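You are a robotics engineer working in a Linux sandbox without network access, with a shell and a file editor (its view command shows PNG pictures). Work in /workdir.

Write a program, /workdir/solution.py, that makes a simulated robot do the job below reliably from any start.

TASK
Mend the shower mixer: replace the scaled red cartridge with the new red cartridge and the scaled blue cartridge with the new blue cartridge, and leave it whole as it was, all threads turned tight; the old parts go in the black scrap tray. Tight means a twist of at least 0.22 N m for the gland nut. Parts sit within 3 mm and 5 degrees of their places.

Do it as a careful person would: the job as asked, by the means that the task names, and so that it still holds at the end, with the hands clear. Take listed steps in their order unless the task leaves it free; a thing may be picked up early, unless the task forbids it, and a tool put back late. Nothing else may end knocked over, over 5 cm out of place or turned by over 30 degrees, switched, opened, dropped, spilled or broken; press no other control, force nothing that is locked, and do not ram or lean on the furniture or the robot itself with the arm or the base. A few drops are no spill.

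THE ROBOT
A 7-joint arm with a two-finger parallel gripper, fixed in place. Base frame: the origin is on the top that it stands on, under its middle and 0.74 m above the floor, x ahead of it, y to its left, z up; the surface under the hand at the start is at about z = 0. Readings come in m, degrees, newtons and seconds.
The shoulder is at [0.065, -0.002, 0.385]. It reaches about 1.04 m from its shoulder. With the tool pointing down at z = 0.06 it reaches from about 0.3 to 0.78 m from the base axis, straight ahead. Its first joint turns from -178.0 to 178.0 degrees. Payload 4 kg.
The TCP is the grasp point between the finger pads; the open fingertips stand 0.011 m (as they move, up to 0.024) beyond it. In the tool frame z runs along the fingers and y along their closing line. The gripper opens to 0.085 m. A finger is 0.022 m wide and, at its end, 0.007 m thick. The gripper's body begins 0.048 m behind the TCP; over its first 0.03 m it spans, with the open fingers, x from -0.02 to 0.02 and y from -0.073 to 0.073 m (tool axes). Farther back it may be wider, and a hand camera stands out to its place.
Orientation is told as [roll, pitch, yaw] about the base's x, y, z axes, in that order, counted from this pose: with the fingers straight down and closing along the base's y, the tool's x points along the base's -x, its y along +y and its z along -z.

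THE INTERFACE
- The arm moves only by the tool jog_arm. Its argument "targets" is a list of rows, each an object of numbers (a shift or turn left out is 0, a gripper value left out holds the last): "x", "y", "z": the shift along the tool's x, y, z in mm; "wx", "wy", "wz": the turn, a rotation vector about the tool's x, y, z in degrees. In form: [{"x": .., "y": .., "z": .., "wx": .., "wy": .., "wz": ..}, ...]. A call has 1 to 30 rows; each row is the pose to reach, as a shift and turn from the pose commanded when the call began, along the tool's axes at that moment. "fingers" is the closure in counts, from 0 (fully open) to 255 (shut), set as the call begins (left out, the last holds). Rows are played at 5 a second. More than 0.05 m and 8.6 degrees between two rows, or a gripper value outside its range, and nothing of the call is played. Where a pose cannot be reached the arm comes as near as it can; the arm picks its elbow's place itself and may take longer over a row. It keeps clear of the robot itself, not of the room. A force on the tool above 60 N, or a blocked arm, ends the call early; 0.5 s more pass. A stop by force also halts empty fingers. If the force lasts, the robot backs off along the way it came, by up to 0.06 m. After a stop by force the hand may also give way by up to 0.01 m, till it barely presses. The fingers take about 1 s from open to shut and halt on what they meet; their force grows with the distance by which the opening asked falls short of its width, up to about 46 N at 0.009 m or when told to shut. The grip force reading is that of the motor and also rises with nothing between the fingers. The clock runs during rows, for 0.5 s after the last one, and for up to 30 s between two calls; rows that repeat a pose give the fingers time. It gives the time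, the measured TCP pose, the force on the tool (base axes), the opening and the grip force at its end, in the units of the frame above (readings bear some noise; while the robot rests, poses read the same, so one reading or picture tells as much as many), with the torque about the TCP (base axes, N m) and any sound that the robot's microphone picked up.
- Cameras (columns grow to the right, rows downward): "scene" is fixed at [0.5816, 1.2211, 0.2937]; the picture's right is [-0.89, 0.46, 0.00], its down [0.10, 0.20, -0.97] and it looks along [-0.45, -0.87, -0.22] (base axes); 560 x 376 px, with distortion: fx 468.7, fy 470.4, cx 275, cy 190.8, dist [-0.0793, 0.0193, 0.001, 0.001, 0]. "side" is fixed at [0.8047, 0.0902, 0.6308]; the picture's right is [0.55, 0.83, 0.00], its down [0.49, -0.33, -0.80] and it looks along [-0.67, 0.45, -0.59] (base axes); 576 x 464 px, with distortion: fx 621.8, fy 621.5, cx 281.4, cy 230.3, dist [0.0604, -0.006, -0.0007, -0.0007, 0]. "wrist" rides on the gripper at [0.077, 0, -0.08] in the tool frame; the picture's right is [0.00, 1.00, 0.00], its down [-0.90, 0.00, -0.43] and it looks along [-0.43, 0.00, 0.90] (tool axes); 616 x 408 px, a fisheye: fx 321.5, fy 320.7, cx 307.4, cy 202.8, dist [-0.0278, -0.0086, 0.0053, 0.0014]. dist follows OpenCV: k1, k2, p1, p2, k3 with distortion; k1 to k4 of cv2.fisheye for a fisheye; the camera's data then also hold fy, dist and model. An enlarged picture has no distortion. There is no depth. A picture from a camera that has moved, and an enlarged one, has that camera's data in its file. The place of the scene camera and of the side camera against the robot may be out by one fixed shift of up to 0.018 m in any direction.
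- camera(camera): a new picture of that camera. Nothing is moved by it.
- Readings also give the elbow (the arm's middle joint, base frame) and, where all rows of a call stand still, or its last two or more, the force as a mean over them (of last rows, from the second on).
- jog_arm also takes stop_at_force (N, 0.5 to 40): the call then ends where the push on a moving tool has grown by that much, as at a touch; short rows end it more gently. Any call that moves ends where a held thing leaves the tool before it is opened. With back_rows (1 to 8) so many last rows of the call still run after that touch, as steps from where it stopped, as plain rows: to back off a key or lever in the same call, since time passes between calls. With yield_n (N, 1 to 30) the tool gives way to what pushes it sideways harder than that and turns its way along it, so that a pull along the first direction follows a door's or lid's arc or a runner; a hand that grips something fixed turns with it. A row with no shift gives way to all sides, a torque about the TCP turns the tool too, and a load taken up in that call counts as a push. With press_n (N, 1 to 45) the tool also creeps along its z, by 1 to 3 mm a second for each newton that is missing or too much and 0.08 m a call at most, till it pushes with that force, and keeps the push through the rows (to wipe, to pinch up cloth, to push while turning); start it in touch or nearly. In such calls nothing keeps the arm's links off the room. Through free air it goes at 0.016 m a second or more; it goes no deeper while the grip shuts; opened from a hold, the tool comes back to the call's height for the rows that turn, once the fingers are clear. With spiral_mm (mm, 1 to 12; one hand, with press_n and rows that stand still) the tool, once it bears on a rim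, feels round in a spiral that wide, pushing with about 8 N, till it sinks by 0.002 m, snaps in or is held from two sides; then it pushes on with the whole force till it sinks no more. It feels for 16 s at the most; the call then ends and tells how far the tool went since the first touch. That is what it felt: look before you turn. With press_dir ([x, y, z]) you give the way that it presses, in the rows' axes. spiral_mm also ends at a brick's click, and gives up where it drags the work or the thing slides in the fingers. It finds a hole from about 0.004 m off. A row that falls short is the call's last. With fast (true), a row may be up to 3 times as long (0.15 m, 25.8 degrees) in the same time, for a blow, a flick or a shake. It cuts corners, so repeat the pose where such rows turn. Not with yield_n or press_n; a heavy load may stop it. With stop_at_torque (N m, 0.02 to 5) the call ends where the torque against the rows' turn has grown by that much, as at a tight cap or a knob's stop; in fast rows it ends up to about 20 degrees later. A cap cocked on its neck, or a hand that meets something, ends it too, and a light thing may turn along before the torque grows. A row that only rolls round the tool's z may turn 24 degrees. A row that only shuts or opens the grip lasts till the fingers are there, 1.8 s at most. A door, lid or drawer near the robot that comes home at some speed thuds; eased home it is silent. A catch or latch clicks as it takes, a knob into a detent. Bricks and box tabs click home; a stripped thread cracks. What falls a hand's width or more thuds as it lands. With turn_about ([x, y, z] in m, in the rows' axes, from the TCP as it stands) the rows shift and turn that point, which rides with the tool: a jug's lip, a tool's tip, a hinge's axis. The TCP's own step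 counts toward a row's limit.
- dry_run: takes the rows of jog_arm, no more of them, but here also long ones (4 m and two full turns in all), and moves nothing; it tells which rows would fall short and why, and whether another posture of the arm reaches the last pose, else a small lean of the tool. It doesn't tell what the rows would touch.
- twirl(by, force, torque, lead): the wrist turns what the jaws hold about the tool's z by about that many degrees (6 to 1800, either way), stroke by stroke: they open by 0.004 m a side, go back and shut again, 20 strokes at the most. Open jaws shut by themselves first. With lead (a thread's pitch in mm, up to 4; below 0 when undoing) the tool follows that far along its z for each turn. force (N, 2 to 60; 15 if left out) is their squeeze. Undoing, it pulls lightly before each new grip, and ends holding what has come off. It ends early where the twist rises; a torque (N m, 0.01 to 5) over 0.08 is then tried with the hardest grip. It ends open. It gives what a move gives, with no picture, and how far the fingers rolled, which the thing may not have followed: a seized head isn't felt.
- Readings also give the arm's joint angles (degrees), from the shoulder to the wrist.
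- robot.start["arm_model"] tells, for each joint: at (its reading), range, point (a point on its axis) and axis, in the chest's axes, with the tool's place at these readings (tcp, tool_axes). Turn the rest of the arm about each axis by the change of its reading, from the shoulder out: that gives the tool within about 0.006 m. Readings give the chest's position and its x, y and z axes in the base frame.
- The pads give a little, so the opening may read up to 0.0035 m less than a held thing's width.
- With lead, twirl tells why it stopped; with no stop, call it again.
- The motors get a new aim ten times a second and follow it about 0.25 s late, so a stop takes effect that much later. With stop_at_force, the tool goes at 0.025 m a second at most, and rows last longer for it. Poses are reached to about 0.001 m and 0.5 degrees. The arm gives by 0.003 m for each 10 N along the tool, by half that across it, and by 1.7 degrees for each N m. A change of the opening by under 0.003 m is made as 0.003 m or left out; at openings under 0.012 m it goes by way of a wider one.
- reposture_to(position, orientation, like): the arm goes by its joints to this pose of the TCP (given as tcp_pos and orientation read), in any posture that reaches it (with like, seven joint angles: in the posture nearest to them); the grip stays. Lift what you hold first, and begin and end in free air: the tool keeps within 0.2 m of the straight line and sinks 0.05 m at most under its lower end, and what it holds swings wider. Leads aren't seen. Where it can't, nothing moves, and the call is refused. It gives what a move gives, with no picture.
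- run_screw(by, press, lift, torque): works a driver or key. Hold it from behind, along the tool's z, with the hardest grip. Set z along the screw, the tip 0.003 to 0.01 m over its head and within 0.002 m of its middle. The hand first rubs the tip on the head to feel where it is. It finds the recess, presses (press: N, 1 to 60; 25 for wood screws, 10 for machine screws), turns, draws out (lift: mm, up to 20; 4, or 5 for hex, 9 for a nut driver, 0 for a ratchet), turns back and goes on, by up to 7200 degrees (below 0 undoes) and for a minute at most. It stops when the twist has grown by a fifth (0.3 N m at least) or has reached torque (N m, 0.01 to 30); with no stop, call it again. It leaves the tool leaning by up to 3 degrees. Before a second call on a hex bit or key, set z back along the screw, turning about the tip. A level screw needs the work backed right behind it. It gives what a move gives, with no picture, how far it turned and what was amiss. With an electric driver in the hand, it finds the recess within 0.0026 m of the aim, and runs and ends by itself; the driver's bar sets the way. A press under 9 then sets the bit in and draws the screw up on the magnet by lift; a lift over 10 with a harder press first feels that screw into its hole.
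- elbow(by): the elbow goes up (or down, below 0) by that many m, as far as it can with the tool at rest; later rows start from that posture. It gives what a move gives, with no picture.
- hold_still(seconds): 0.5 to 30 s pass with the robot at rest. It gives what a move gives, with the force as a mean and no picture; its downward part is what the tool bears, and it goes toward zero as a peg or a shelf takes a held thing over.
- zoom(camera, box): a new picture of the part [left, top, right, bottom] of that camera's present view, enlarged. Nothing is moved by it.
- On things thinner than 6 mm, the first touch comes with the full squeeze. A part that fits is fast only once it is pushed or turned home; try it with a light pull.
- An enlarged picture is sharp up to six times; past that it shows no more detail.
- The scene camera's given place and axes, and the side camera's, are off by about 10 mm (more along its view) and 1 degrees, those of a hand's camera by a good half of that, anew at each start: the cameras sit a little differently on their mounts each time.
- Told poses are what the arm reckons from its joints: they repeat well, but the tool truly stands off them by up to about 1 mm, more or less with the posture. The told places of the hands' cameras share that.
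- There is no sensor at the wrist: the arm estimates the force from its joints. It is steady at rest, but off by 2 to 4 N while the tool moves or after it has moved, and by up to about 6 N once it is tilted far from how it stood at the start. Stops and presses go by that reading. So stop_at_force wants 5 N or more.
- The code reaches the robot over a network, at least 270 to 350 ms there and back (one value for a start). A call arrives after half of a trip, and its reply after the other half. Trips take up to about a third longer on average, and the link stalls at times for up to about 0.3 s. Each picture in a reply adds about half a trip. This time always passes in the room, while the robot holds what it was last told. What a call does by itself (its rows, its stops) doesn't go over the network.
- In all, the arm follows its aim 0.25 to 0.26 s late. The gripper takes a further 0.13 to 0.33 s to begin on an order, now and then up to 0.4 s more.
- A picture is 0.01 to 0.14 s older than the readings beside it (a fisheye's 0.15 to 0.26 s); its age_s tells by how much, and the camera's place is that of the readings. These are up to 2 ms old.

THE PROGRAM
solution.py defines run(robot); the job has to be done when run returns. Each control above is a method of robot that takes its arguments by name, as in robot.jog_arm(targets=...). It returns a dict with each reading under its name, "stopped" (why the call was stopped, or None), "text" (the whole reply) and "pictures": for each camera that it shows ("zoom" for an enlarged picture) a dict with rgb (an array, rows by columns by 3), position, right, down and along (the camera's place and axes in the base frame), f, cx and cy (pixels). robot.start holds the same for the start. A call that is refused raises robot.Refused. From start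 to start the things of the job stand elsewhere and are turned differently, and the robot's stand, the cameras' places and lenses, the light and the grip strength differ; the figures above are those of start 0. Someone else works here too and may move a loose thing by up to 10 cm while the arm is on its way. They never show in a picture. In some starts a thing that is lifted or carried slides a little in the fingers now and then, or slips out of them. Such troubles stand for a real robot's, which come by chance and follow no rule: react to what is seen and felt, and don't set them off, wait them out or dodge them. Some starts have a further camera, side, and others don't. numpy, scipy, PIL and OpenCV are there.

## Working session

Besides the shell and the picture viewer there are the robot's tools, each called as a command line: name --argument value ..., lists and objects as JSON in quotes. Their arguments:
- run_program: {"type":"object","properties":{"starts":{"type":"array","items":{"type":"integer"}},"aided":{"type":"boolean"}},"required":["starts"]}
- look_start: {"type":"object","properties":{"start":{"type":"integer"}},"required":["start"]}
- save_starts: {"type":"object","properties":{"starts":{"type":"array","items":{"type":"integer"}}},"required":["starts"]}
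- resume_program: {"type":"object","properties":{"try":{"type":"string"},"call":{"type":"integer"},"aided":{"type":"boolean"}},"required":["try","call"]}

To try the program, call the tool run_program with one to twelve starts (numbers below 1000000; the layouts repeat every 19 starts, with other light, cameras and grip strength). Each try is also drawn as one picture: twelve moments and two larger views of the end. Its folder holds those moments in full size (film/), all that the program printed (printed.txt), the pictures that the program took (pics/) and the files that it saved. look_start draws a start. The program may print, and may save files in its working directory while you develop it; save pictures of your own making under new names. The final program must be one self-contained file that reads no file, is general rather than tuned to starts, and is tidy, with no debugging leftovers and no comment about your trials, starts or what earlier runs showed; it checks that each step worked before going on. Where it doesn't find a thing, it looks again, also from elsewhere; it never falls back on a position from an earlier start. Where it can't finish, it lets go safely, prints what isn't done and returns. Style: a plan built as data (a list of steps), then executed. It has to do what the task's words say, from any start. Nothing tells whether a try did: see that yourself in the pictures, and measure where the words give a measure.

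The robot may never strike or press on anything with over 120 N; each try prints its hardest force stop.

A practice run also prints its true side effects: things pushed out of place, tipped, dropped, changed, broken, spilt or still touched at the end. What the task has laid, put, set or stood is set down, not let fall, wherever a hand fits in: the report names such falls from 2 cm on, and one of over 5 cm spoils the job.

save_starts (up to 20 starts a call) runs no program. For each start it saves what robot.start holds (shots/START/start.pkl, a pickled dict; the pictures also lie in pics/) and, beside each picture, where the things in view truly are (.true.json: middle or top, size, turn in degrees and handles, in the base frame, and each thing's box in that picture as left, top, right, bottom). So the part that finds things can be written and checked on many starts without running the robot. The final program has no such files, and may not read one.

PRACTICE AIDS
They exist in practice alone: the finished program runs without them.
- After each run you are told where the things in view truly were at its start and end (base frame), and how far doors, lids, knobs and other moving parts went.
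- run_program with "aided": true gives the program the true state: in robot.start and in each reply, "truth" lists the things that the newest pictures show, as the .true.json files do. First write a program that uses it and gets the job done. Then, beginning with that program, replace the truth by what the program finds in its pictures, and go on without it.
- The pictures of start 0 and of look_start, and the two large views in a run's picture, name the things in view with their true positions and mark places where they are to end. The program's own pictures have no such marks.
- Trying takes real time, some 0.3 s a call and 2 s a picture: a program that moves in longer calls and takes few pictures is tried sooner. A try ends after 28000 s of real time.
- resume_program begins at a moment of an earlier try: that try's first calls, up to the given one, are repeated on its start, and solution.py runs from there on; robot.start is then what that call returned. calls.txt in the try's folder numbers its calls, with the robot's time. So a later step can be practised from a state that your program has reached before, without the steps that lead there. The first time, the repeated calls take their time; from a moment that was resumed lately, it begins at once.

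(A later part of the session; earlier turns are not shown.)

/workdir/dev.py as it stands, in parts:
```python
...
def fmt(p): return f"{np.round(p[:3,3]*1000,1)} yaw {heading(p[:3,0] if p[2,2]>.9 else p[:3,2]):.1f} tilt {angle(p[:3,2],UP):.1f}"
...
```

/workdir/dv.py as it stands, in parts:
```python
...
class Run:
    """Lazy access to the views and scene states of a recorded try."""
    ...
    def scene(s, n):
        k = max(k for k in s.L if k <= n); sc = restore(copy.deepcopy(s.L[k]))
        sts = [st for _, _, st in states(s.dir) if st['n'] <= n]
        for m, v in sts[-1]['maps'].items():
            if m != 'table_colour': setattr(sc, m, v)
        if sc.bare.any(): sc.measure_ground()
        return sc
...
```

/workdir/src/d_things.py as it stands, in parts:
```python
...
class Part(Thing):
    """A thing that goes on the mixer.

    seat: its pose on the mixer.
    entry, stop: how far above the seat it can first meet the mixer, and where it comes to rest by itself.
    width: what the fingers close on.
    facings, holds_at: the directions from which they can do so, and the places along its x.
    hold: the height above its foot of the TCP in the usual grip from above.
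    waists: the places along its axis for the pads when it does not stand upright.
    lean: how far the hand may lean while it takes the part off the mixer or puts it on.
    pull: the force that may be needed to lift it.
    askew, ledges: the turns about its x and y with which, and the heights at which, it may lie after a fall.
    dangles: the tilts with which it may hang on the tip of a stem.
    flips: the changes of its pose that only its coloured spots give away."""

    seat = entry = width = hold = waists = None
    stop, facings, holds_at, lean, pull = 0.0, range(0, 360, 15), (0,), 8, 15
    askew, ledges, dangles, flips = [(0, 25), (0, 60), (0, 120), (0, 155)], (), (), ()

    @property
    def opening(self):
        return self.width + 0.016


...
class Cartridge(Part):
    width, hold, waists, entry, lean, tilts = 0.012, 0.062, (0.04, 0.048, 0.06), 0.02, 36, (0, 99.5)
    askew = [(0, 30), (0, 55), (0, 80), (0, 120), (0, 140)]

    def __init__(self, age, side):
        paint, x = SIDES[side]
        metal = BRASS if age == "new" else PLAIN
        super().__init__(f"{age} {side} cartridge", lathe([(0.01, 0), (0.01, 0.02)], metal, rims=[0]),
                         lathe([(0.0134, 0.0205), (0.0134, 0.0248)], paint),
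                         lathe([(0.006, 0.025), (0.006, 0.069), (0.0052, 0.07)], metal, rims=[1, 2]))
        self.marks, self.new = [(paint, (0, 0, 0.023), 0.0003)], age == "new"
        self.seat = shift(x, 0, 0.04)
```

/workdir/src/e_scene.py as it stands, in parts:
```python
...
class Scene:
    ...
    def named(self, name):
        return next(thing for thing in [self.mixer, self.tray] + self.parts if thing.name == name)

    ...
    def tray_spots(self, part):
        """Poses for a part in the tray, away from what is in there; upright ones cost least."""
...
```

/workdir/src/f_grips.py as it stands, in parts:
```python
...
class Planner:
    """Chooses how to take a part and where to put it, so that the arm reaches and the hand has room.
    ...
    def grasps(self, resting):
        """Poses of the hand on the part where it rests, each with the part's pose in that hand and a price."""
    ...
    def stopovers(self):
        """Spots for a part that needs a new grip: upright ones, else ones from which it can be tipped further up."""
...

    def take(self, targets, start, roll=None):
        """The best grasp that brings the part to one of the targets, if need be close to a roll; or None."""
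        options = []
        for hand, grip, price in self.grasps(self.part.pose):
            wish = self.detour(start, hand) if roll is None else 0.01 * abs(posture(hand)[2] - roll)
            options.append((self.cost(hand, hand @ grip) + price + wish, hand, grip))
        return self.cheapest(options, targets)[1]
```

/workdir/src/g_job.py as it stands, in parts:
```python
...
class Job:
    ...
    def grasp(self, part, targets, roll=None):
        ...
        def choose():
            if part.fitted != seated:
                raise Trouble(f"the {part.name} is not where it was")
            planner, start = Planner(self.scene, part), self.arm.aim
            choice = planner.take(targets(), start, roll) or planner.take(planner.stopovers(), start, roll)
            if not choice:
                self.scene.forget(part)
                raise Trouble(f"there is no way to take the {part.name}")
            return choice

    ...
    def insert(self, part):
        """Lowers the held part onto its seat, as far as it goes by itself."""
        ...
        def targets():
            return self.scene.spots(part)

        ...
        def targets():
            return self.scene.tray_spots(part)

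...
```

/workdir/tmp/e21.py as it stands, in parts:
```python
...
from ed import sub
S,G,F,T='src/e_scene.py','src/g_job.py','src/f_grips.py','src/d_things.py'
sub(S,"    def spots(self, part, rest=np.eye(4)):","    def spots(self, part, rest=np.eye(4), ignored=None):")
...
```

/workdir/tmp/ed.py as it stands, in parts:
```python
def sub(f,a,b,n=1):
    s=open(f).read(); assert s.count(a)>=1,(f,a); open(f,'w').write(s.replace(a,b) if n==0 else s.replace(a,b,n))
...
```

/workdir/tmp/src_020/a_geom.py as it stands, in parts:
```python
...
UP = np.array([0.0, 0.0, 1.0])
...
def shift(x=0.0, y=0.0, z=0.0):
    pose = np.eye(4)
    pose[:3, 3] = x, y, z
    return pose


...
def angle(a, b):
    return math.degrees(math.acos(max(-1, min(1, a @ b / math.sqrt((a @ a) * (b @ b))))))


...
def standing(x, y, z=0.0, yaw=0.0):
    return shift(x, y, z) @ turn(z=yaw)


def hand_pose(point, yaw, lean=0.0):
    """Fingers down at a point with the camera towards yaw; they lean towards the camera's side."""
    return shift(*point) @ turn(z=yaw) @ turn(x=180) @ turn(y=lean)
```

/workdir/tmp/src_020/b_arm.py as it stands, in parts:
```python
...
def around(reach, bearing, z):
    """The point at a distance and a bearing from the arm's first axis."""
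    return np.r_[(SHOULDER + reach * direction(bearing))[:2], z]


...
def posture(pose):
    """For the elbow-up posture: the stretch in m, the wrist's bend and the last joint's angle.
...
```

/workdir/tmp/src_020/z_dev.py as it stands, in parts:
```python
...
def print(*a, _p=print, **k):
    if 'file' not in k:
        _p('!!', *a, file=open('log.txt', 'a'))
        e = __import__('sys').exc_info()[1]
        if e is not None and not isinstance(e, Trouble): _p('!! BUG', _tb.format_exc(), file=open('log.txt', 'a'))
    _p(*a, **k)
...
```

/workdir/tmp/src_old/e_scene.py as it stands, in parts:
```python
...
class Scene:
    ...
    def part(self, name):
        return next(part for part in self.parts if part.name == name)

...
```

```bash
cd /workdir; awk '/^== fit new red/,/^== fit red gland/' runs/022_start700/log.txt | grep -v -E 'settle|bare' | cut -c1-165; echo; awk '/^== scrap scaled blue/,/^== fit new blue/' runs/022_start704/log.txt | cut -c1-165; grep -A8 '== inspect scrap' runs/022_start704/log.txt | cut -c1-165
```

```text
== fit new red cartridge #101 t269.5 real1206
  look #103 t274.6 p[638.0, 434.0, 172.0] roll-39 lean10
    track #103 new red cartridge: s0.72 w0.42 n146 [637.7, 433.4, 8.1] y0.0 t0.0 d[-0.5, 0.2, -0.1] r[-0.0, 0.0, 0.0]  cpu0
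  feel #104 [637.7, 433.4, 70.1] -> False p[637.4, 433.6, 69.6] roll-40 lean9.9 F[1.1, -1.0, -0.3] Tz0.2 gap0.0279
!! fit new red cartridge: the load slipped
  feel #108 [637.9, 433.9, 170.2] -> False p[638.2, 433.6, 170.7] roll-40 lean9.9 F[0.1, -0.6, -0.9] Tz-0.07 gap0.0
  look #110 t291.9 p[605.0, 409.0, 196.0] roll-110 lean12
  look #112 t295.2 p[605.0, 409.0, 195.0] roll0 lean12
  look #115 t301.5 p[604.0, 409.0, 195.0] roll110 lean12
    pin_down #115 new red cartridge: s0.76 w1.39 n439 [633.6, 401.7, 25.9] y-97.1 t99.5   cpu6
  EXAMINED new red cartridge s0.76 w1.39 n439 [633.6, 401.7, 25.9] y-97.1 t99.5 []
  look #117 t312.4 p[626.0, 344.0, 169.0] roll52 lean1
    track #117 new red cartridge: s0.77 w0.47 n148 [633.4, 401.5, 25.1] y-97.3 t99.5 d[-0.2, -0.2, -0.7] r[-0.0, 0.0, -0.2]  cpu0
  feel #118 [625.9, 342.9, 34.4] -> True p[626.2, 343.3, 38.7] roll51 lean0.6 F[0.7, -1.2, 1.4] Tz0.31 gap0.0285
!! fit new red cartridge: something is in the way of the new red cartridge
  feel #120 [625.9, 342.9, 168.6] -> False p[626.1, 342.9, 168.6] roll51 lean0.5 F[0.8, -2.0, -1.5] Tz-0.03 gap0.0279
  look #122 t334.4 p[629.0, 361.0, 170.0] roll52 lean5
    track #122 new red cartridge: s0.77 w0.47 n148 [633.0, 401.9, 25.1] y-97.3 t99.5 d[-0.4, 0.3, -0.0] r[0.0, -0.0, 0.1]  cpu0
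  feel #123 [628.0, 361.9, 35.1] -> False p[627.9, 362.0, 34.8] roll52 lean4.4 F[-0.2, -1.0, 0.3] Tz0.33 gap0.0285
  feel #125 [628.0, 361.9, 172.0] -> False p[628.1, 361.8, 172.0] roll52 lean4.4 F[-0.2, -0.7, -1.0] Tz-0.06 gap0.0117
  look #127 t356.7 p[745.0, 153.0, 172.0] roll49 lean4
    in_hand #127 new red cartridge: s0.73 w0.36 n69 [764.7, 186.0, 163.0] y-119.9 t101.0 d[-0.4, -1.6, 0.9] r[1.4, -0.8, -0.0]  cpu0
  feel #129 [745.2, 154.4, 17.2] -> True p[746.0, 154.8, 27.1] roll48 lean3.3 F[1.0, -0.3, -0.3] Tz0.13 gap0.0117
  look #133 t372.9 p[745.0, 154.0, 169.0] roll48 lean3
    track #133 new red cartridge: s0.76 w0.46 n148 [769.0, 186.1, 17.1] y-122.1 t99.5 d[4.2, -1.3, -0.2] r[0.0, -0.0, -2.1]  cpu0
  look #135 t380.1 p[740.0, 140.0, 170.0] roll-118 lean44
    track #135 new red cartridge: s0.81 w0.50 n96 [769.0, 186.4, 17.1] y-121.8 t99.5 d[-0.0, 0.2, -0.0] r[-0.0, 0.0, 0.3]  cpu0
  feel #137 [740.7, 140.7, 28.4] -> False p[740.8, 140.6, 28.2] roll-119 lean39.5 F[-1.3, 0.9, 0.3] Tz0.27 gap0.0276
  feel #139 [740.7, 140.7, 173.4] -> False p[740.6, 141.0, 173.7] roll-119 lean39.5 F[-0.3, -0.5, -0.9] Tz-0.01 gap0.0117
    heard thud
!! fit new red cartridge: the load slipped
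  feel #141 [734.9, 143.7, 353.6] -> False p[734.8, 143.4, 353.6] roll-118 lean36.1 F[1.0, -0.1, 0.0] Tz0.21 gap0.0
  look #143 t407.9 p[721.0, 178.0, 195.0] roll-110 lean12
  look #146 t413.6 p[720.0, 179.0, 196.0] roll0 lean12
  look #149 t419.4 p[721.0, 179.0, 196.0] roll110 lean12
    pin_down #149 new red cartridge: s0.82 w0.52 n135 [682.9, 45.7, 14.4] y-121.2 t101.3   cpu4
  look #151 t427.6 p[683.0, 46.0, 330.0] roll110 lean0
  look #154 t433.9 p[683.0, 46.0, 330.0] roll0 lean0
  look #157 t439.4 p[683.0, 45.0, 330.0] roll-110 lean0
    pin_down #157 new red cartridge: s0.81 w1.52 n449 [683.9, 50.1, 17.7] y-121.8 t99.5   cpu8
  EXAMINED new red cartridge s0.81 w1.52 n449 [683.9, 50.1, 17.7] y-121.8 t99.5 []
  look #159 t453.6 p[663.0, 16.0, 168.0] roll-124 lean1
    track #159 new red cartridge: s0.75 w0.45 n160 [684.6, 50.8, 17.2] y-122.2 t99.5 d[0.7, 0.7, -0.6] r[-0.0, 0.0, -0.4]  cpu0
  feel #160 [663.6, 17.5, 26.5] -> False p[663.4, 18.0, 27.0] roll-124 lean0.6 F[-0.9, -1.2, -0.3] Tz0.31 gap0.0285
  feel #162 [663.6, 17.5, 172.1] -> False p[663.6, 17.7, 172.8] roll-124 lean0.7 F[-0.2, 0.0, -2.2] Tz-0.22 gap0.0117
  look #164 t476.2 p[717.0, 183.0, 172.0] roll-106 lean0
    in_hand #164 new red cartridge: s0.69 w0.34 n75 [717.6, 222.4, 161.0] y-89.9 t98.8 d[0.5, -0.1, -1.2] r[-0.7, -0.0, 0.0]  cpu0
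  feel #166 [717.0, 182.9, 17.9] -> True p[717.4, 182.9, 26.9] roll-105 lean0.2 F[0.8, -0.6, 0.6] Tz0.2 gap0.0117
  look #170 t492.6 p[717.0, 183.0, 168.0] roll-105 lean0
    track #170 new red cartridge: s0.79 w0.49 n160 [718.2, 220.9, 17.2] y-89.6 t99.5 d[0.7, -1.1, -0.1] r[-0.0, 0.0, 0.4]  cpu0
  look #172 t499.3 p[718.0, 166.0, 170.0] roll-85 lean45
    track #172 new red cartridge: s0.83 w0.52 n96 [718.2, 221.7, 17.1] y-90.3 t99.5 d[0.0, 0.8, -0.1] r[-0.0, -0.0, -0.7]  cpu0
  feel #173 [718.0, 167.3, 27.7] -> False p[717.9, 167.8, 27.0] roll-86 lean44.6 F[0.0, 1.2, 0.6] Tz0.32 gap0.0285
  feel #175 [718.0, 167.3, 172.2] -> False p[717.6, 167.4, 172.0] roll-86 lean44.5 F[0.8, 0.5, -2.1] Tz0.11 gap0.0117
  look #177 t525.2 p[279.0, 582.0, 197.0] roll-107 lean55
    in_hand #177 new red cartridge: s0.71 w0.33 n66 [300.3, 576.7, 135.6] y-14.9 t2.1 d[3.5, -0.8, -10.2] r[0.5, 1.8, 0.0]  cpu0
  look #179 t530.5 p[690.0, 223.0, 206.0] roll-102 lean57
    in_hand #179 new red cartridge: s0.64 w0.27 n65 [701.8, 203.4, 145.3] y-60.0 t0.9 d[-0.3, 0.9, -0.0] r[0.6, 0.3, 0.0]  cpu0
!! fit new red cartridge: the load slipped
  feel #182 [690.6, 222.7, 167.6] -> False p[690.1, 222.5, 167.6] roll-102 lean57.5 F[0.0, -1.4, -1.6] Tz-0.17 gap0.0
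  look #184 t544.1 p[703.0, 202.0, 330.0] roll-110 lean0
  look #186 t547.8 p[703.0, 202.0, 330.0] roll-0 lean0
  look #188 t551.6 p[703.0, 202.0, 330.0] roll110 lean0
    pin_down #188 new red cartridge: s0.70 w1.20 n445 [724.9, 136.2, 17.3] y-71.9 t99.5   cpu20
  EXAMINED new red cartridge s0.70 w1.20 n445 [724.9, 136.2, 17.3] y-71.9 t99.5 []
  look #190 t580.6 p[738.0, 84.0, 175.0] roll-60 lean41
    track #190 new red cartridge: s0.75 w0.45 n134 [724.3, 136.3, 17.1] y-71.7 t99.5 d[-0.6, 0.1, -0.2] r[-0.0, -0.0, 0.2]  cpu0
  feel #191 [737.4, 84.1, 31.0] -> False p[736.8, 83.6, 30.4] roll-60 lean40.7 F[-0.5, 0.7, -0.2] Tz0.38 gap0.0285
  feel #193 [737.4, 84.1, 175.8] -> False p[737.8, 83.9, 175.9] roll-60 lean40.6 F[-0.6, -0.4, -0.9] Tz-0.14 gap0.0117
  look #196 t607.4 p[687.0, 218.0, 196.0] roll-88 lean60
    in_hand #196 new red cartridge: s0.65 w0.32 n82 [703.5, 201.6, 145.7] y-44.9 t0.7 d[0.7, -0.1, 0.8] r[-0.5, -0.5, 0.0]  cpu0
  feel #198 [686.3, 218.1, 40.5] -> True p[686.6, 218.5, 50.9] roll-88 lean59.6 F[0.4, -2.5, -0.5] Tz0.21 gap0.0117
  look #202 t622.0 p[687.0, 218.0, 167.0] roll-88 lean60
    track #202 new red cartridge: s0.78 w0.48 n144 [703.5, 202.8, 0.1] y-45.0 t0.0 d[1.0, 0.3, 0.1] r[0.0, -0.0, 0.0]  cpu0
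  look #204 t625.4 p[703.0, 202.0, 168.0] roll-63 lean0
    track #204 new red cartridge: s0.66 w0.36 n150 [702.6, 203.4, -0.1] y-45.0 t0.0 d[-0.9, 0.6, -0.1] r[0.0, 0.0, -0.0]  cpu0
  feel #205 [702.6, 203.4, 61.9] -> False p[702.7, 203.4, 61.2] roll-63 lean0.2 F[0.4, -0.6, 0.6] Tz0.4 gap0.0285
  feel #207 [702.6, 203.4, 206.3] -> False p[702.6, 204.1, 205.9] roll-63 lean0.2 F[-0.8, -0.8, -2.4] Tz-0.1 gap0.0117
  look #209 t643.8 p[416.0, 482.0, 206.0] roll-66 lean0
    track #209 mixer: s0.87 w0.57 n444 [394.4, 473.3, -0.1] y-177.4 t0.0 d[-0.6, -0.3, -0.6] r[-0.1, -0.0, -0.1]  cpu0
    in_hand #210 new red cartridge: s0.71 w0.31 n58 [415.8, 482.4, 145.1] y-12.4 t1.7 d[0.4, 0.1, 0.4] r[0.3, 1.3, -0.0]  cpu0
  feel #212 [442.7, 475.7, 124.7] -> False p[442.6, 475.5, 124.5] roll-64 lean1.2 F[0.3, -0.9, -0.5] Tz0.27 gap0.0117
  feel #213 [442.7, 475.7, 93.7] -> True p[442.4, 475.6, 101.6] roll-64 lean1.2 F[0.2, -1.8, -0.5] Tz0.37 gap0.0117
  look #217 t659.4 p[443.0, 476.0, 169.0] roll-64 lean2
    track #217 mixer: s0.83 w0.53 n843 [394.4, 473.7, 0.1] y-177.4 t0.0 d[-0.1, 0.4, 0.2] r[-0.0, -0.0, 0.0]  cpu0
== fit red gland nut #217 t659.4 real2708

== scrap scaled blue cartridge #201 t550.4 real2813
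  look #203 t554.2 p[559.0, 519.0, 171.0] roll-43 lean30
    track #203 mixer: s0.80 w0.50 n518 [554.9, 467.6, 0.3] y86.4 t0.0 d[-0.9, -0.5, 0.1] r[0.1, 0.1, -0.1]  cpu0
    settle #203 scaled blue cartridge: s0.68 w0.38 n141 [558.2, 517.4, 40.4] y86.4 t0.0 d[0.1, -0.1, 0.0] r[0.0, 0.0, 0.0]  cpu0
  feel #204 [558.2, 517.4, 102.4] -> False p[558.3, 517.7, 102.3] roll-43 lean30.1 F[0.1, 0.9, 0.7] Tz-0.22 gap0.0283
  feel #206 [558.2, 517.4, 206.9] -> False p[558.1, 517.8, 207.2] roll-43 lean30.1 F[0.8, -0.7, -3.2] Tz-0.08 gap0.0116
  look #208 t568.7 p[470.0, 742.0, 207.0] roll17 lean30
    in_hand #208 scaled blue cartridge: s0.79 w0.44 n81 [464.4, 721.4, 147.5] y150.7 t17.7 d[-5.3, -20.1, 2.5] r[-17.2, 4.6, 0.0]  cpu0
    track #208 scrap tray: s0.74 w0.32 n52 [462.5, 710.1, -0.1] y77.0 t0.0 d[-1.4, -7.0, -0.3] r[0.0, 0.0, -0.0]  cpu0
  feel #212 [468.1, 736.3, 56.9] -> True p[468.6, 736.7, 64.8] roll39 lean48.0 F[-0.2, -2.9, 1.8] Tz0.04 gap0.0116
  look #216 t589.4 p[468.0, 736.0, 169.0] roll39 lean48
    track #216 scrap tray: s0.94 w0.60 n88 [463.3, 713.3, -0.2] y77.1 t0.0 d[0.8, 3.2, -0.1] r[-0.0, 0.0, 0.1]  cpu0
    track #216 scaled blue cartridge: s0.22 w-0.08 n144 [480.8, 736.9, 4.0] y165.0 t0.0 d[12.6, 2.5, 0.1] r[-0.0, -0.0, 0.0]  cpu0
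  look #218 t592.5 p[429.0, 663.0, 183.0] roll110 lean24
  look #220 t596.0 p[428.0, 663.0, 182.0] roll0 lean24
  look #223 t602.5 p[429.0, 663.0, 183.0] roll-110 lean24
    settle #223 scaled blue cartridge: s0.00 w0.00 n0 [559.1, 516.9, 40.1] y86.3 t0.0   cpu0
    pin_down #223 scaled blue cartridge: s0.77 w1.42 n442 [503.0, 744.2, 21.2] y-92.3 t99.5   cpu6
  EXAMINED scaled blue cartridge s0.77 w1.42 n442 [503.0, 744.2, 21.2] y-92.3 t99.5 []
== fit new blue cartridge #223 t602.5 real3018
== inspect scrap tray #360 t965.9 real4745
  look #362 t969.5 p[425.0, 647.0, 184.0] roll0 lean24
    track #362 scrap tray: s0.96 w0.66 n120 [462.8, 713.5, -0.3] y77.1 t0.0 d[-1.7, -3.9, 1.0] r[0.0, -0.0, -0.0]  cpu0
    track #362 scaled red cartridge: s0.87 w0.57 n144 [456.8, 685.9, 4.0] y135.1 t0.0 d[1.0, 2.6, 0.1] r[-0.0, 0.0, 0.0]  cpu0
    track #362 scaled blue cartridge: s0.86 w0.56 n148 [502.7, 744.4, 21.2] y-92.2 t99.5 d[1.1, 3.8, -0.4] r[-0.0, 0.0, -0.3]  cpu0
== inspect mixer #362 t969.5 real4759
  look #364 t973.2 p[555.0, 467.0, 200.0] roll0 lean0
    track #364 mixer: s0.86 w0.56 n794 [555.5, 468.1, 0.1] y86.4 t0.0 d[-0.1, 0.1, -0.1] r[0.0, -0.0, 0.1]  cpu0
    settle #364 cover plate: s0.89 w0.59 n184 [555.4, 468.3, 71.1] y86.7 t0.0 d[0.0, 0.1, -0.2] r[0.0, -0.0, 0.2]  cpu0
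```

View /workdir/runs/022_start704/film.png

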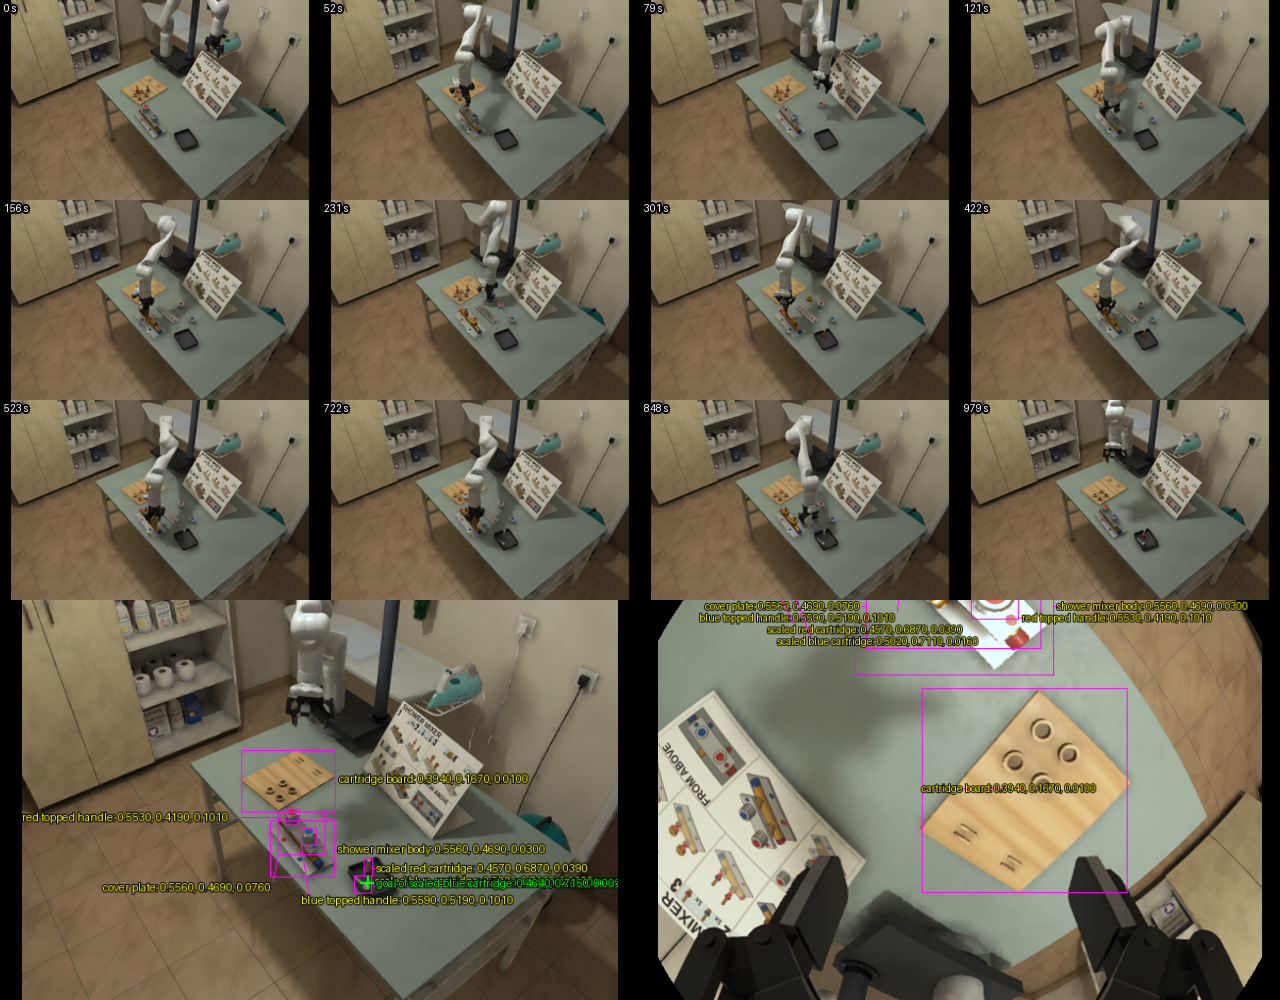

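```bash
cd /workdir; for d in runs/01[2-9]_* runs/02[02]_*; do [ -f $d/log.txt ] || continue; n=$(grep -c -E '^!!.*slipped' $d/log.txt); inj=$(grep -c -E '  DROP' $d/log.txt); r=$(grep -E '^!! (Not done|The mixer)' $d/log.txt | cut -c4-50); case "$r" in "The mixer"*) ;; *) echo "$d slips=$n inj=$inj $r";; esac; done; echo; grep -h -E '^!!.*slipped' runs/01[579]_*/log.txt runs/022_*/log.txt | sed 's/:.*//' | sort | uniq -c | sort -rn; grep -E '^!!|EXAMINED' runs/017_start418/log.txt | cut -c1-170 | head -12;  grep -E '^!!|EXAMINED|DROP' runs/020_start641/log.txt | cut -c1-220 | head -12
```

```text
runs/012_start114 slips=1 inj=0 Not done: fit new blue cartridge; fit blue glan
runs/012_start116 slips=0 inj=0 Not done: tighten blue gland nut; fit cover pla
runs/012_start117 slips=0 inj=0 Not done: fit red gland nut; tighten red gland 
runs/012_start123 slips=0 inj=0 Not done: fit red gland nut; tighten red gland 
runs/012_start125 slips=2 inj=0 Not done: fit blue gland nut; tighten blue glan
runs/012_start130 slips=0 inj=0 Not done: tighten blue gland nut; fit cover pla
runs/013_start124 slips=0 inj=0 
runs/014_start124 slips=0 inj=0 
runs/015_start197 slips=1 inj=0 Not done: fit cover plate; fit red handle; fit 
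runs/015_start206 slips=1 inj=0 Not done: fit new red cartridge; fit red gland 
runs/016_start300 slips=3 inj=3 Not done: remove cover plate; remove red gland 
runs/016_start301 slips=0 inj=1 
runs/016_start302 slips=0 inj=3 Not done: scrap scaled red cartridge; fit new r
runs/016_start303 slips=0 inj=2 Not done: remove blue handle; remove cover plat
runs/016_start304 slips=0 inj=1 Not done: remove red handle; remove blue handle
runs/016_start305 slips=1 inj=4 Not done: remove blue gland nut; scrap scaled b
runs/016_start310 slips=0 inj=2 Not done: scrap scaled red cartridge; fit new r
runs/016_start312 slips=0 inj=1 Not done: remove red handle; remove blue handle
runs/016_start314 slips=0 inj=2 Not done: remove red gland nut; scrap scaled re
runs/016_start316 slips=0 inj=6 Not done: remove blue gland nut; scrap scaled b
runs/018_start418 slips=0 inj=3 Not done: scrap scaled blue cartridge; fit new 
runs/018_start501 slips=1 inj=3 
runs/018_start503 slips=0 inj=1 Not done: remove cover plate; remove red gland 
runs/018_start505 slips=0 inj=2 Not done: remove blue handle; remove cover plat
runs/018_start511 slips=0 inj=1 Not done: fit cover plate; fit red handle; fit 
runs/018_start514 slips=0 inj=1 Not done: remove red handle; remove blue handle
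runs/019_start612 slips=1 inj=0 Not done: fit new red cartridge; fit red gland 
runs/020_start636 slips=0 inj=1 Not done: scrap scaled blue cartridge; fit new 
runs/020_start638 slips=0 inj=0 Not done: remove blue handle; remove cover plat
runs/020_start641 slips=0 inj=1 Not done: scrap scaled red cartridge; fit new r
runs/020_start645 slips=2 inj=1 Not done: scrap scaled blue cartridge; fit new 

      4 !! fit new red cartridge
      4 !! fit cover plate
      3 !! remove cover plate
      2 !! scrap scaled red cartridge
      2 !! remove red handle
      2 !! remove red gland nut
      1 !! remove blue handle
      1 !! fit red handle
      1 !! fit red gland nut
      1 !! fit new blue cartridge
      1 !! fit blue handle
      1 !! fit blue gland nut
!! The mixer is mended.
  DROP scaled red cartridge [372.5, 765.6, 145.4] y134.9 t0.1
!! scrap scaled red cartridge: dropped on purpose
  EXAMINED scaled red cartridge s0.72 w1.27 n442 [554.7, 738.2, 17.5] y-14.2 t99.5 [{'centre': [0.589, 0.73, 0.012], 'yaw': -110.0, 'tilt': 100}]
!! scrap scaled red cartridge: there is no way to take the scaled red cartridge
  EXAMINED scaled red cartridge s0.71 w1.22 n442 [554.8, 738.2, 17.6] y-14.2 t99.5 [{'centre': [0.589, 0.73, 0.012], 'yaw': -110.0, 'tilt': 100}]
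!! scrap scaled red cartridge: there is no way to take the scaled red cartridge
  EXAMINED scaled red cartridge s0.73 w1.28 n442 [554.9, 738.3, 17.1] y-14.5 t99.5 [{'centre': [0.589, 0.73, 0.012], 'yaw': -110.0, 'tilt': 100}]
!! scrap scaled red cartridge: there is no way to take the scaled red cartridge
  EXAMINED scaled red cartridge s0.73 w1.29 n442 [554.7, 738.1, 17.4] y-14.0 t99.5 [{'centre': [0.589, 0.73, 0.012], 'yaw': -110.0, 'tilt': 100}]
!! scrap scaled red cartridge: there is no way to take the scaled red cartridge
  EXAMINED scaled red cartridge s0.75 w1.33 n442 [554.8, 738.1, 17.1] y-14.0 t99.5 [{'centre': [0.589, 0.73, 0.012], 'yaw': -110.0, 'tilt': 100}]
!! scrap scaled red cartridge: there is no way to take the scaled red cartridge
```

```bash
cd /workdir; for s in 016_start300 016_start302 016_start303 016_start304 016_start305 016_start310 016_start312 016_start314 016_start316 018_start418 018_start503 018_start505 018_start511 018_start514 015_start197 015_start206; do echo "-- $s: $(grep -E '^!!' runs/$s/log.txt | tail -2 | head -1 | cut -c1-110)"; grep -E 'EXAMINED|DROP' runs/$s/log.txt | tail -1 | cut -c1-190; done; for d in runs/017_*; do grep -L 'mixer is mended' $d/log.txt; done; grep -c . runs/017_*/printed.txt
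```

```text
-- 016_start300: !! remove cover plate: the cover plate can't be put down in this grip
  EXAMINED cover plate s0.89 w1.78 n668 [432.1, 467.9, 10.0] y-102.2 t180.0 [{'centre': [0.432, 0.468, 0.005], 'yaw': 78.0, 'tilt': 0}]
-- 016_start302: !! scrap scaled red cartridge: there is no way to take the scaled red cartridge
  EXAMINED scaled red cartridge s0.72 w1.25 n434 [378.0, 465.9, 16.8] y-104.6 t99.5 [{'centre': [0.369, 0.433, 0.012], 'yaw': -17.0, 'tilt': 100}]
-- 016_start303: !! remove blue handle: the scene keeps changing
  EXAMINED blue handle s0.72 w1.28 n428 [319.8, 434.2, 21.4] y170.3 t90.0 [{'centre': [0.302, 0.437, 0.021], 'yaw': 80.0, 'tilt': 90}]
-- 016_start304: !! remove red handle: the red handle can't be put down in this grip
  EXAMINED red handle s0.74 w1.31 n357 [438.8, 492.2, 36.1] y179.0 t180.0 [{'centre': [0.439, 0.493, 0.018], 'yaw': 101.0, 'tilt': 180}]
-- 016_start305: !! remove blue gland nut: the blue gland nut can't be put down in this grip
  EXAMINED blue gland nut s0.78 w1.44 n577 [257.9, 457.4, 21.7] y-141.7 t180.0 [{'centre': [0.553, 0.419, 0.06], 'yaw': -138.0, 'tilt': 0}, {'centre': [0.257, 0.457, 0.011], 'yaw': 97.0, 'ti
-- 016_start310: !! scrap scaled red cartridge: there is no way to take the scaled red cartridge
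  EXAMINED scaled red cartridge s0.76 w1.38 n411 [278.8, 576.7, 16.9] y27.7 t99.5 [{'centre': [0.31, 0.593, 0.012], 'yaw': -136.0, 'tilt': 100}]
-- 016_start312: !! remove red handle: the scene keeps changing
  EXAMINED red handle s0.56 w0.76 n468 [359.1, -80.9, 33.0] y139.9 t90.0 [{'centre': [0.271, 1.592, -0.719], 'yaw': 70.0, 'tilt': 90}]
-- 016_start314: !! remove red gland nut: the red gland nut is nowhere in sight
  EXAMINED red gland nut NONE [{'centre': [0.316, 0.387, 0.099], 'yaw': -119.0, 'tilt': 57}, {'centre': [0.335, 0.485, 0.06], 'yaw': 75.0, 'tilt': 0}]
-- 016_start316: !! remove blue gland nut: the blue gland nut can't be put down in this grip
  EXAMINED blue gland nut s0.86 w1.71 n544 [256.4, 508.0, 26.2] y-150.5 t164.3 [{'centre': [0.159, 0.467, 0.06], 'yaw': 33.0, 'tilt': 0}, {'centre': [0.26, 0.51, 0.016], 'yaw': 149.0, 'tilt'
-- 018_start418: !! scrap scaled blue cartridge: there is no way to take the scaled blue cartridge
  EXAMINED scaled blue cartridge s0.72 w1.26 n463 [159.7, 862.7, 17.3] y-164.3 t99.5 [{'centre': [0.126, 0.853, 0.012], 'yaw': 158.0, 'tilt': 100}]
-- 018_start503: !! remove cover plate: the cover plate is nowhere in sight
  EXAMINED cover plate NONE [{'centre': [0.447, 0.382, 0.095], 'yaw': 135.0, 'tilt': 90}]
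-- 018_start505: !! remove blue handle: something is in the way of the blue handle
  EXAMINED blue handle s0.57 w0.80 n660 [89.0, 197.0, 0.5] y0.0 t0.0 [{'centre': [0.089, 0.197, 0.018], 'yaw': 102.0, 'tilt': 0}]
-- 018_start511: !! fit cover plate: the cover plate is nowhere in sight
  EXAMINED cover plate NONE [{'centre': [0.432, 0.473, 0.095], 'yaw': 135.0, 'tilt': 90}]
-- 018_start514: !! remove red handle: the red handle is nowhere in sight
  EXAMINED red handle NONE [{'centre': [-0.007, 0.136, 0.021], 'yaw': 37.0, 'tilt': 90}]
-- 015_start197: !! fit cover plate: the cover plate is nowhere in sight
  EXAMINED cover plate s0.36 n351 [-105.4, 283.3, 27.7] y-111.1 t60.0 [{'centre': [0.234, 0.491, 0.01], 'yaw': 43.0, 'tilt': 176}]
-- 015_start206: !! fit new red cartridge: there is no way to take the new red cartridge
  EXAMINED new red cartridge s0.69 n144 [573.8, 829.3, 8.2] y-91.8 t55.0 [{'centre': [0.547, 0.404, 0.017], 'yaw': 161.0, 'tilt': 110}, {'centre': [0.585, 0.563, 0.043], 'yaw': 60.0, 'tilt':
runs/017_start404/printed.txt:1
runs/017_start405/printed.txt:2
runs/017_start409/printed.txt:2
runs/017_start410/printed.txt:2
runs/017_start412/printed.txt:1
runs/017_start415/printed.txt:1
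runs/017_start417/printed.txt:1
runs/017_start418/printed.txt:1
runs/017_start421/printed.txt:4
runs/017_start425/printed.txt:2
runs/017_start426/printed.txt:1
runs/017_start427/printed.txt:1
```

```bash
cd /workdir; rm -rf tmp/src_022; cp -r src tmp/src_022; cat > tmp/e22.py <<'E'
import sys; sys.path.insert(0,'tmp')
from ed import sub
S,G,F,T='src/e_scene.py','src/g_job.py','src/f_grips.py','src/d_things.py'
sub(F,'''    def take(self, targets, start, roll=None):
        """The best grasp that brings the part to one of the targets, if need be close to a roll; or None."""
        options = []
        for hand, grip, price in self.grasps(self.part.pose):
''','''    def take(self, targets, start, roll=None, skew=0):
        """The best grasp that brings the part to one of the targets, if need be close to a roll; or None.

        With a skew, the closing fingers have to turn the part into line by that much."""
        options = []
        for hand, grip, price in self.grasps(self.part.pose):
            hand = standing(*hand[:3, 3], skew) @ shift(*-hand[:3, 3]) @ hand
''')
sub(G,'''            choice = planner.take(targets(), start, roll) or planner.take(planner.stopovers(), start, roll)
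''','''            choices = (planner.take(places(), start, roll, skew)
                       for skew in part.skews for places in (targets, planner.stopovers))
            choice = next(filter(None, choices), None)
''')
sub(T,'''    pull: the force that may be needed to lift it.
''','''    skews: by how much the closing fingers may turn it, where the arm can't reach it squarely.
    pull: the force that may be needed to lift it.
''')
sub(T,"stop, facings, holds_at, lean, pull = 0.0, range(0, 360, 15), (0,), 8, 15","stop, facings, holds_at, lean, skews, pull = 0.0, range(0, 360, 15), (0,), 8, (0,), 15")
sub(T,"    askew = [(0, 30), (0, 55), (0, 80), (0, 120), (0, 140)]","    askew, skews = [(0, 30), (0, 55), (0, 80), (0, 120), (0, 140)], (0, -25, 25)")
E
python3 tmp/e22.py; ./build.sh; cat dev.py | head -30; sed -n 1,45p dv.py; grep -n -A3 EXAMINED runs/020_start641/log.txt | head -5 | cut -c1-150;  grep -n -B8 'no way' runs/018_start418/log.txt | head -12| cut -c1-150
```

```text
2016 solution.py
import numpy as np,time,glob,sys
exec(''.join(open(f).read() for f in sorted(glob.glob('src/[a-h]_*.py'))),globals())
import rec; np.set_printoptions(suppress=True,linewidth=160)
def views(run,mount):
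    R=rec.load(run); a=Arm.__new__(Arm); a.heard=""; out=[]; truth=[]
    for n,kw,r,t in R:
        if 'tcp_pos' in r: a.read(r)
        for c,p in r['pictures'].items():
            if c in('wrist','zoom'):
                rec.fill(r); v=View(p,a.pose.copy(),a.gap,mount); v.file=p['file']
                if c=='wrist': truth=r.get('truth',[])
                v.truth=truth; v.zoom=c=='zoom'; out.append(v)
    return out
def draw(v,items,scale=2,fits=()):
    im=cv2.resize(v.rgb[:,:,::-1].astype(np.uint8),None,fx=scale,fy=scale,interpolation=cv2.INTER_CUBIC)
    cs,_=cv2.findContours(v.clear.astype(np.uint8),cv2.RETR_LIST,cv2.CHAIN_APPROX_NONE)
    cv2.drawContours(im,[(c*scale).astype(np.int32) for c in cs],-1,(255,0,255),1)
    for t in items:
        o=Outline(v,t.shape,t.pose,t.pose,[x for x in items if x is not t and not isinstance(x,Tray)])
        if len(o)==0: continue
        m,s=o.match(2)
        for p,mm,ss in zip(o.pixels,m,s):
            q=(p+.5)*scale-.5
            cv2.circle(im,(int(q[0]*16),int(q[1]*16)),12,(0,255,0) if ss>.5 and abs(mm)<1 else (0,255,255) if ss>.5 else (0,0,255),-1,cv2.LINE_AA,4)
    return im
def groundmap(sc):
    im=np.zeros(CELLS+(3,),np.uint8); im[sc.paper]=(160,160,160); im[sc.wooden]=(40,60,90); im[sc.bare]=(60,160,60); im[sc.tall]=(255,255,255)
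    for t in sc.known():
        for s in t.shape.solids:
            i,j=cell_of(apply(t.pose,s.corners)); cv2.fillConvexPoly(im,cv2.convexHull(np.c_[j,i].astype(np.int32)),(0,140,255))
from dev import *
import os
class Run:
    """Lazy access to the views and scene states of a recorded try."""
    def __init__(s, name):
        s.dir = name if os.path.isdir(name) else glob.glob(f'runs/*{name}')[-1]
        s.R = rec.load(s.dir); s.L = {l['n']: l for l in looks(s.dir)}
    def scene(s, n):
        k = max(k for k in s.L if k <= n); sc = restore(copy.deepcopy(s.L[k]))
        sts = [st for _, _, st in states(s.dir) if st['n'] <= n]
        for m, v in sts[-1]['maps'].items():
            if m != 'table_colour': setattr(sc, m, v)
        if sc.bare.any(): sc.measure_ground()
        return sc
    def view(s, n, mount):
        a = Arm.__new__(Arm); a.heard = ''
        for k in range(n, -1, -1):
            if 'tcp_pos' in s.R[k][2]: a.read(s.R[k][2]); break
        r = s.R[n][2]; rec.fill(r); p = r['pictures'].get('zoom') or r['pictures']['wrist']
        v = View(p, a.pose.copy(), a.gap, mount); v.truth = r.get('truth', []); v.file = p['file']
        return v
def crop(v, im, things, scale, pad=40):
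    px = v.project(np.vstack([apply(t.pose, t.shape.corners) for t in things]))
    lo = np.maximum(px.min(0) - pad, 0).astype(int) * scale; hi = (px.max(0) + pad).astype(int) * scale
    return im[lo[1]:hi[1], lo[0]:hi[0]]
def panel(v, sc, thing, scale=4, pad=25):
    raw = cv2.resize(v.rgb[:, :, ::-1].astype(np.uint8), None, fx=scale, fy=scale, interpolation=cv2.INTER_CUBIC)
    im = raw.copy(); o = Outline(v, sc.shape_of(thing), thing.pose, thing.pose, sc.in_front(thing))
    if len(o):
        m, s = o.match(2)
        for p, mm, ss in zip(o.pixels, m, s):
            q = (p + .5) * scale - .5
            cv2.circle(im, (int(q[0]*16), int(q[1]*16)), 24, (0,255,0) if ss>.5 and abs(mm)<1 else (0,255,255) if ss>.5 else (0,0,255), -1, cv2.LINE_AA, 4)
    return np.vstack([crop(v, x, [thing], scale, pad) for x in (raw, im)])
def row(ims, path='tmp/m.png'):
    h = max(i.shape[0] for i in ims)
    out = np.hstack([np.pad(i, ((0, h - i.shape[0]), (0, 6), (0, 0))) for i in ims])
    if path: cv2.imwrite(path, out)
    return out
112:  EXAMINED scaled red cartridge s0.72 w1.27 n442 [554.7, 738.2, 17.5] y-14.2 t99.5 [{'centre': [0.589, 0.73, 0.012], 'yaw': -110.0, 'tilt': 100}]
113-!! scrap scaled red cartridge: there is no way to take the scaled red cartridge
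114-  feel #120 [508.9, 670.9, 182.7] -> False p[508.7, 670.8, 182.4] roll-110 lean24.1 F[1.0, -2.1, -2.3] Tz0.18 gap0.0851
115-  look #122 t335.5 p[509.0, 670.0, 182.0] roll-110 lean24
--
123-  look #132 t352.2 p[242.0, 590.0, 200.0] roll-110 lean0
124-  look #135 t358.0 p[242.0, 590.0, 200.0] roll-0 lean0
125-  look #138 t364.1 p[241.0, 590.0, 200.0] roll110 lean0
126-    settle #138 scaled red cartridge: s0.20 w-0.17 n411 [220.2, 486.5, 40.0] y112.9 t0.0  err [-70.8, -30.5, 63.0] cpu0
127-    pin_down #138 scaled red cartridge: s0.67 w1.11 n436 [292.3, 552.2, 16.8] y-91.9 t99.5  err [0.2, 0.7, -1.0] cpu20
128-  EXAMINED scaled red cartridge s0.67 w1.11 n436 [292.3, 552.2, 16.8] y-91.9 t99.5 [{'centre': [0.291, 0.517, 0.012], 'yaw': -155.0, 'tilt': 100}]
129-  look #140 t387.7 p[297.0, 510.0, 175.0] roll32 lean18
130-    track #140 scaled red cartridge: s0.71 w0.41 n147 [291.8, 552.2, 17.2] y-91.7 t99.5 d[-0.5, -0.0, 0.4] r[-0.0, 0.0, 0.2] err [-0.2, 0.7, -0.6]
131:!! scrap scaled red cartridge: there is no way to take the scaled red cartridge
--
280-    settle #338 scaled blue cartridge: s0.15 w-0.26 n412 [181.2, 575.9, 40.3] y112.6 t0.0  err [55.2, -277.1, 63.3] cpu0
281-    pin_down #338 scaled blue cartridge: s0.74 w1.31 n447 [159.5, 863.0, 17.6] y-164.0 t99.5  err [0.3, 0.5, -0.2] cpu10
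```

```bash
cd /workdir; cat > tmp/sk.py <<'E'
import sys; sys.path.insert(0,'.')
from dv import *
def tryit(sc,p):
    pl=Planner(sc,p); start=hand_pose((.4,.5,.2),45); so=pl.stopovers(); out=[]
    for sk in p.skews:
        for nm,tg in (('tray',sc.tray_spots(p)),('stop',so)):
            t0=time.time(); c=pl.take(tg,start,None,sk)
            if c: return f'{sk} {nm} lean{angle(c[0][:3,2],-UP):.0f} slant{np.degrees(np.arcsin(c[0][2,1])):.0f} st{posture(c[0])[0]:.3f}'
    return None
for name,n,part,foot,hd in (('020_start641',119,'scaled red cartridge',(554.7,738.2),-14.2),('018_start418',338,'scaled blue cartridge',(159.5,863.0),-164)):
    sc=Run(name).scene(n); p=sc.named(part); p.fitted=False
    p.pose=standing(*np.array(foot)/1000,0,hd)@p.rests[1]; print(name,fmt(p.pose),tryit(sc,p),flush=True)
sc=Run('020_start641').scene(119); p=sc.named('scaled red cartridge'); p.fitted=False
for r in (.86,.89,.92):
    res=[]
    for h in range(0,181,30):
        p.pose=standing(*around(r,45,0),45+h)@shift(-.035)@p.rests[1]; res.append(tryit(sc,p))
    print(r,res,flush=True)
E
timeout 550 python3 -u tmp/sk.py
```

```text
020_start641 [554.7 738.2  17.3] yaw -14.2 tilt 99.5 25 tray lean39 slant-20 st0.721
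018_start418 [159.5 863.   17.3] yaw -164.0 tilt 99.5 25 stop lean26 slant-10 st0.726
0.86 ['-25 tray lean40 slant-0 st0.691', '0 tray lean40 slant-0 st0.701', '-25 tray lean40 slant-0 st0.713', None, '25 tray lean26 slant-10 st0.721', '0 tray lean26 slant-10 st0.717', '-25 tray lean26 slant-10 st0.717']
0.89 ['0 tray lean40 slant-0 st0.696', '0 stop lean46 slant-0 st0.718', None, None, None, None, None]
0.92 ['0 tray lean40 slant-0 st0.726', '-25 tray lean40 slant-0 st0.727', None, None, None, None, None]
```

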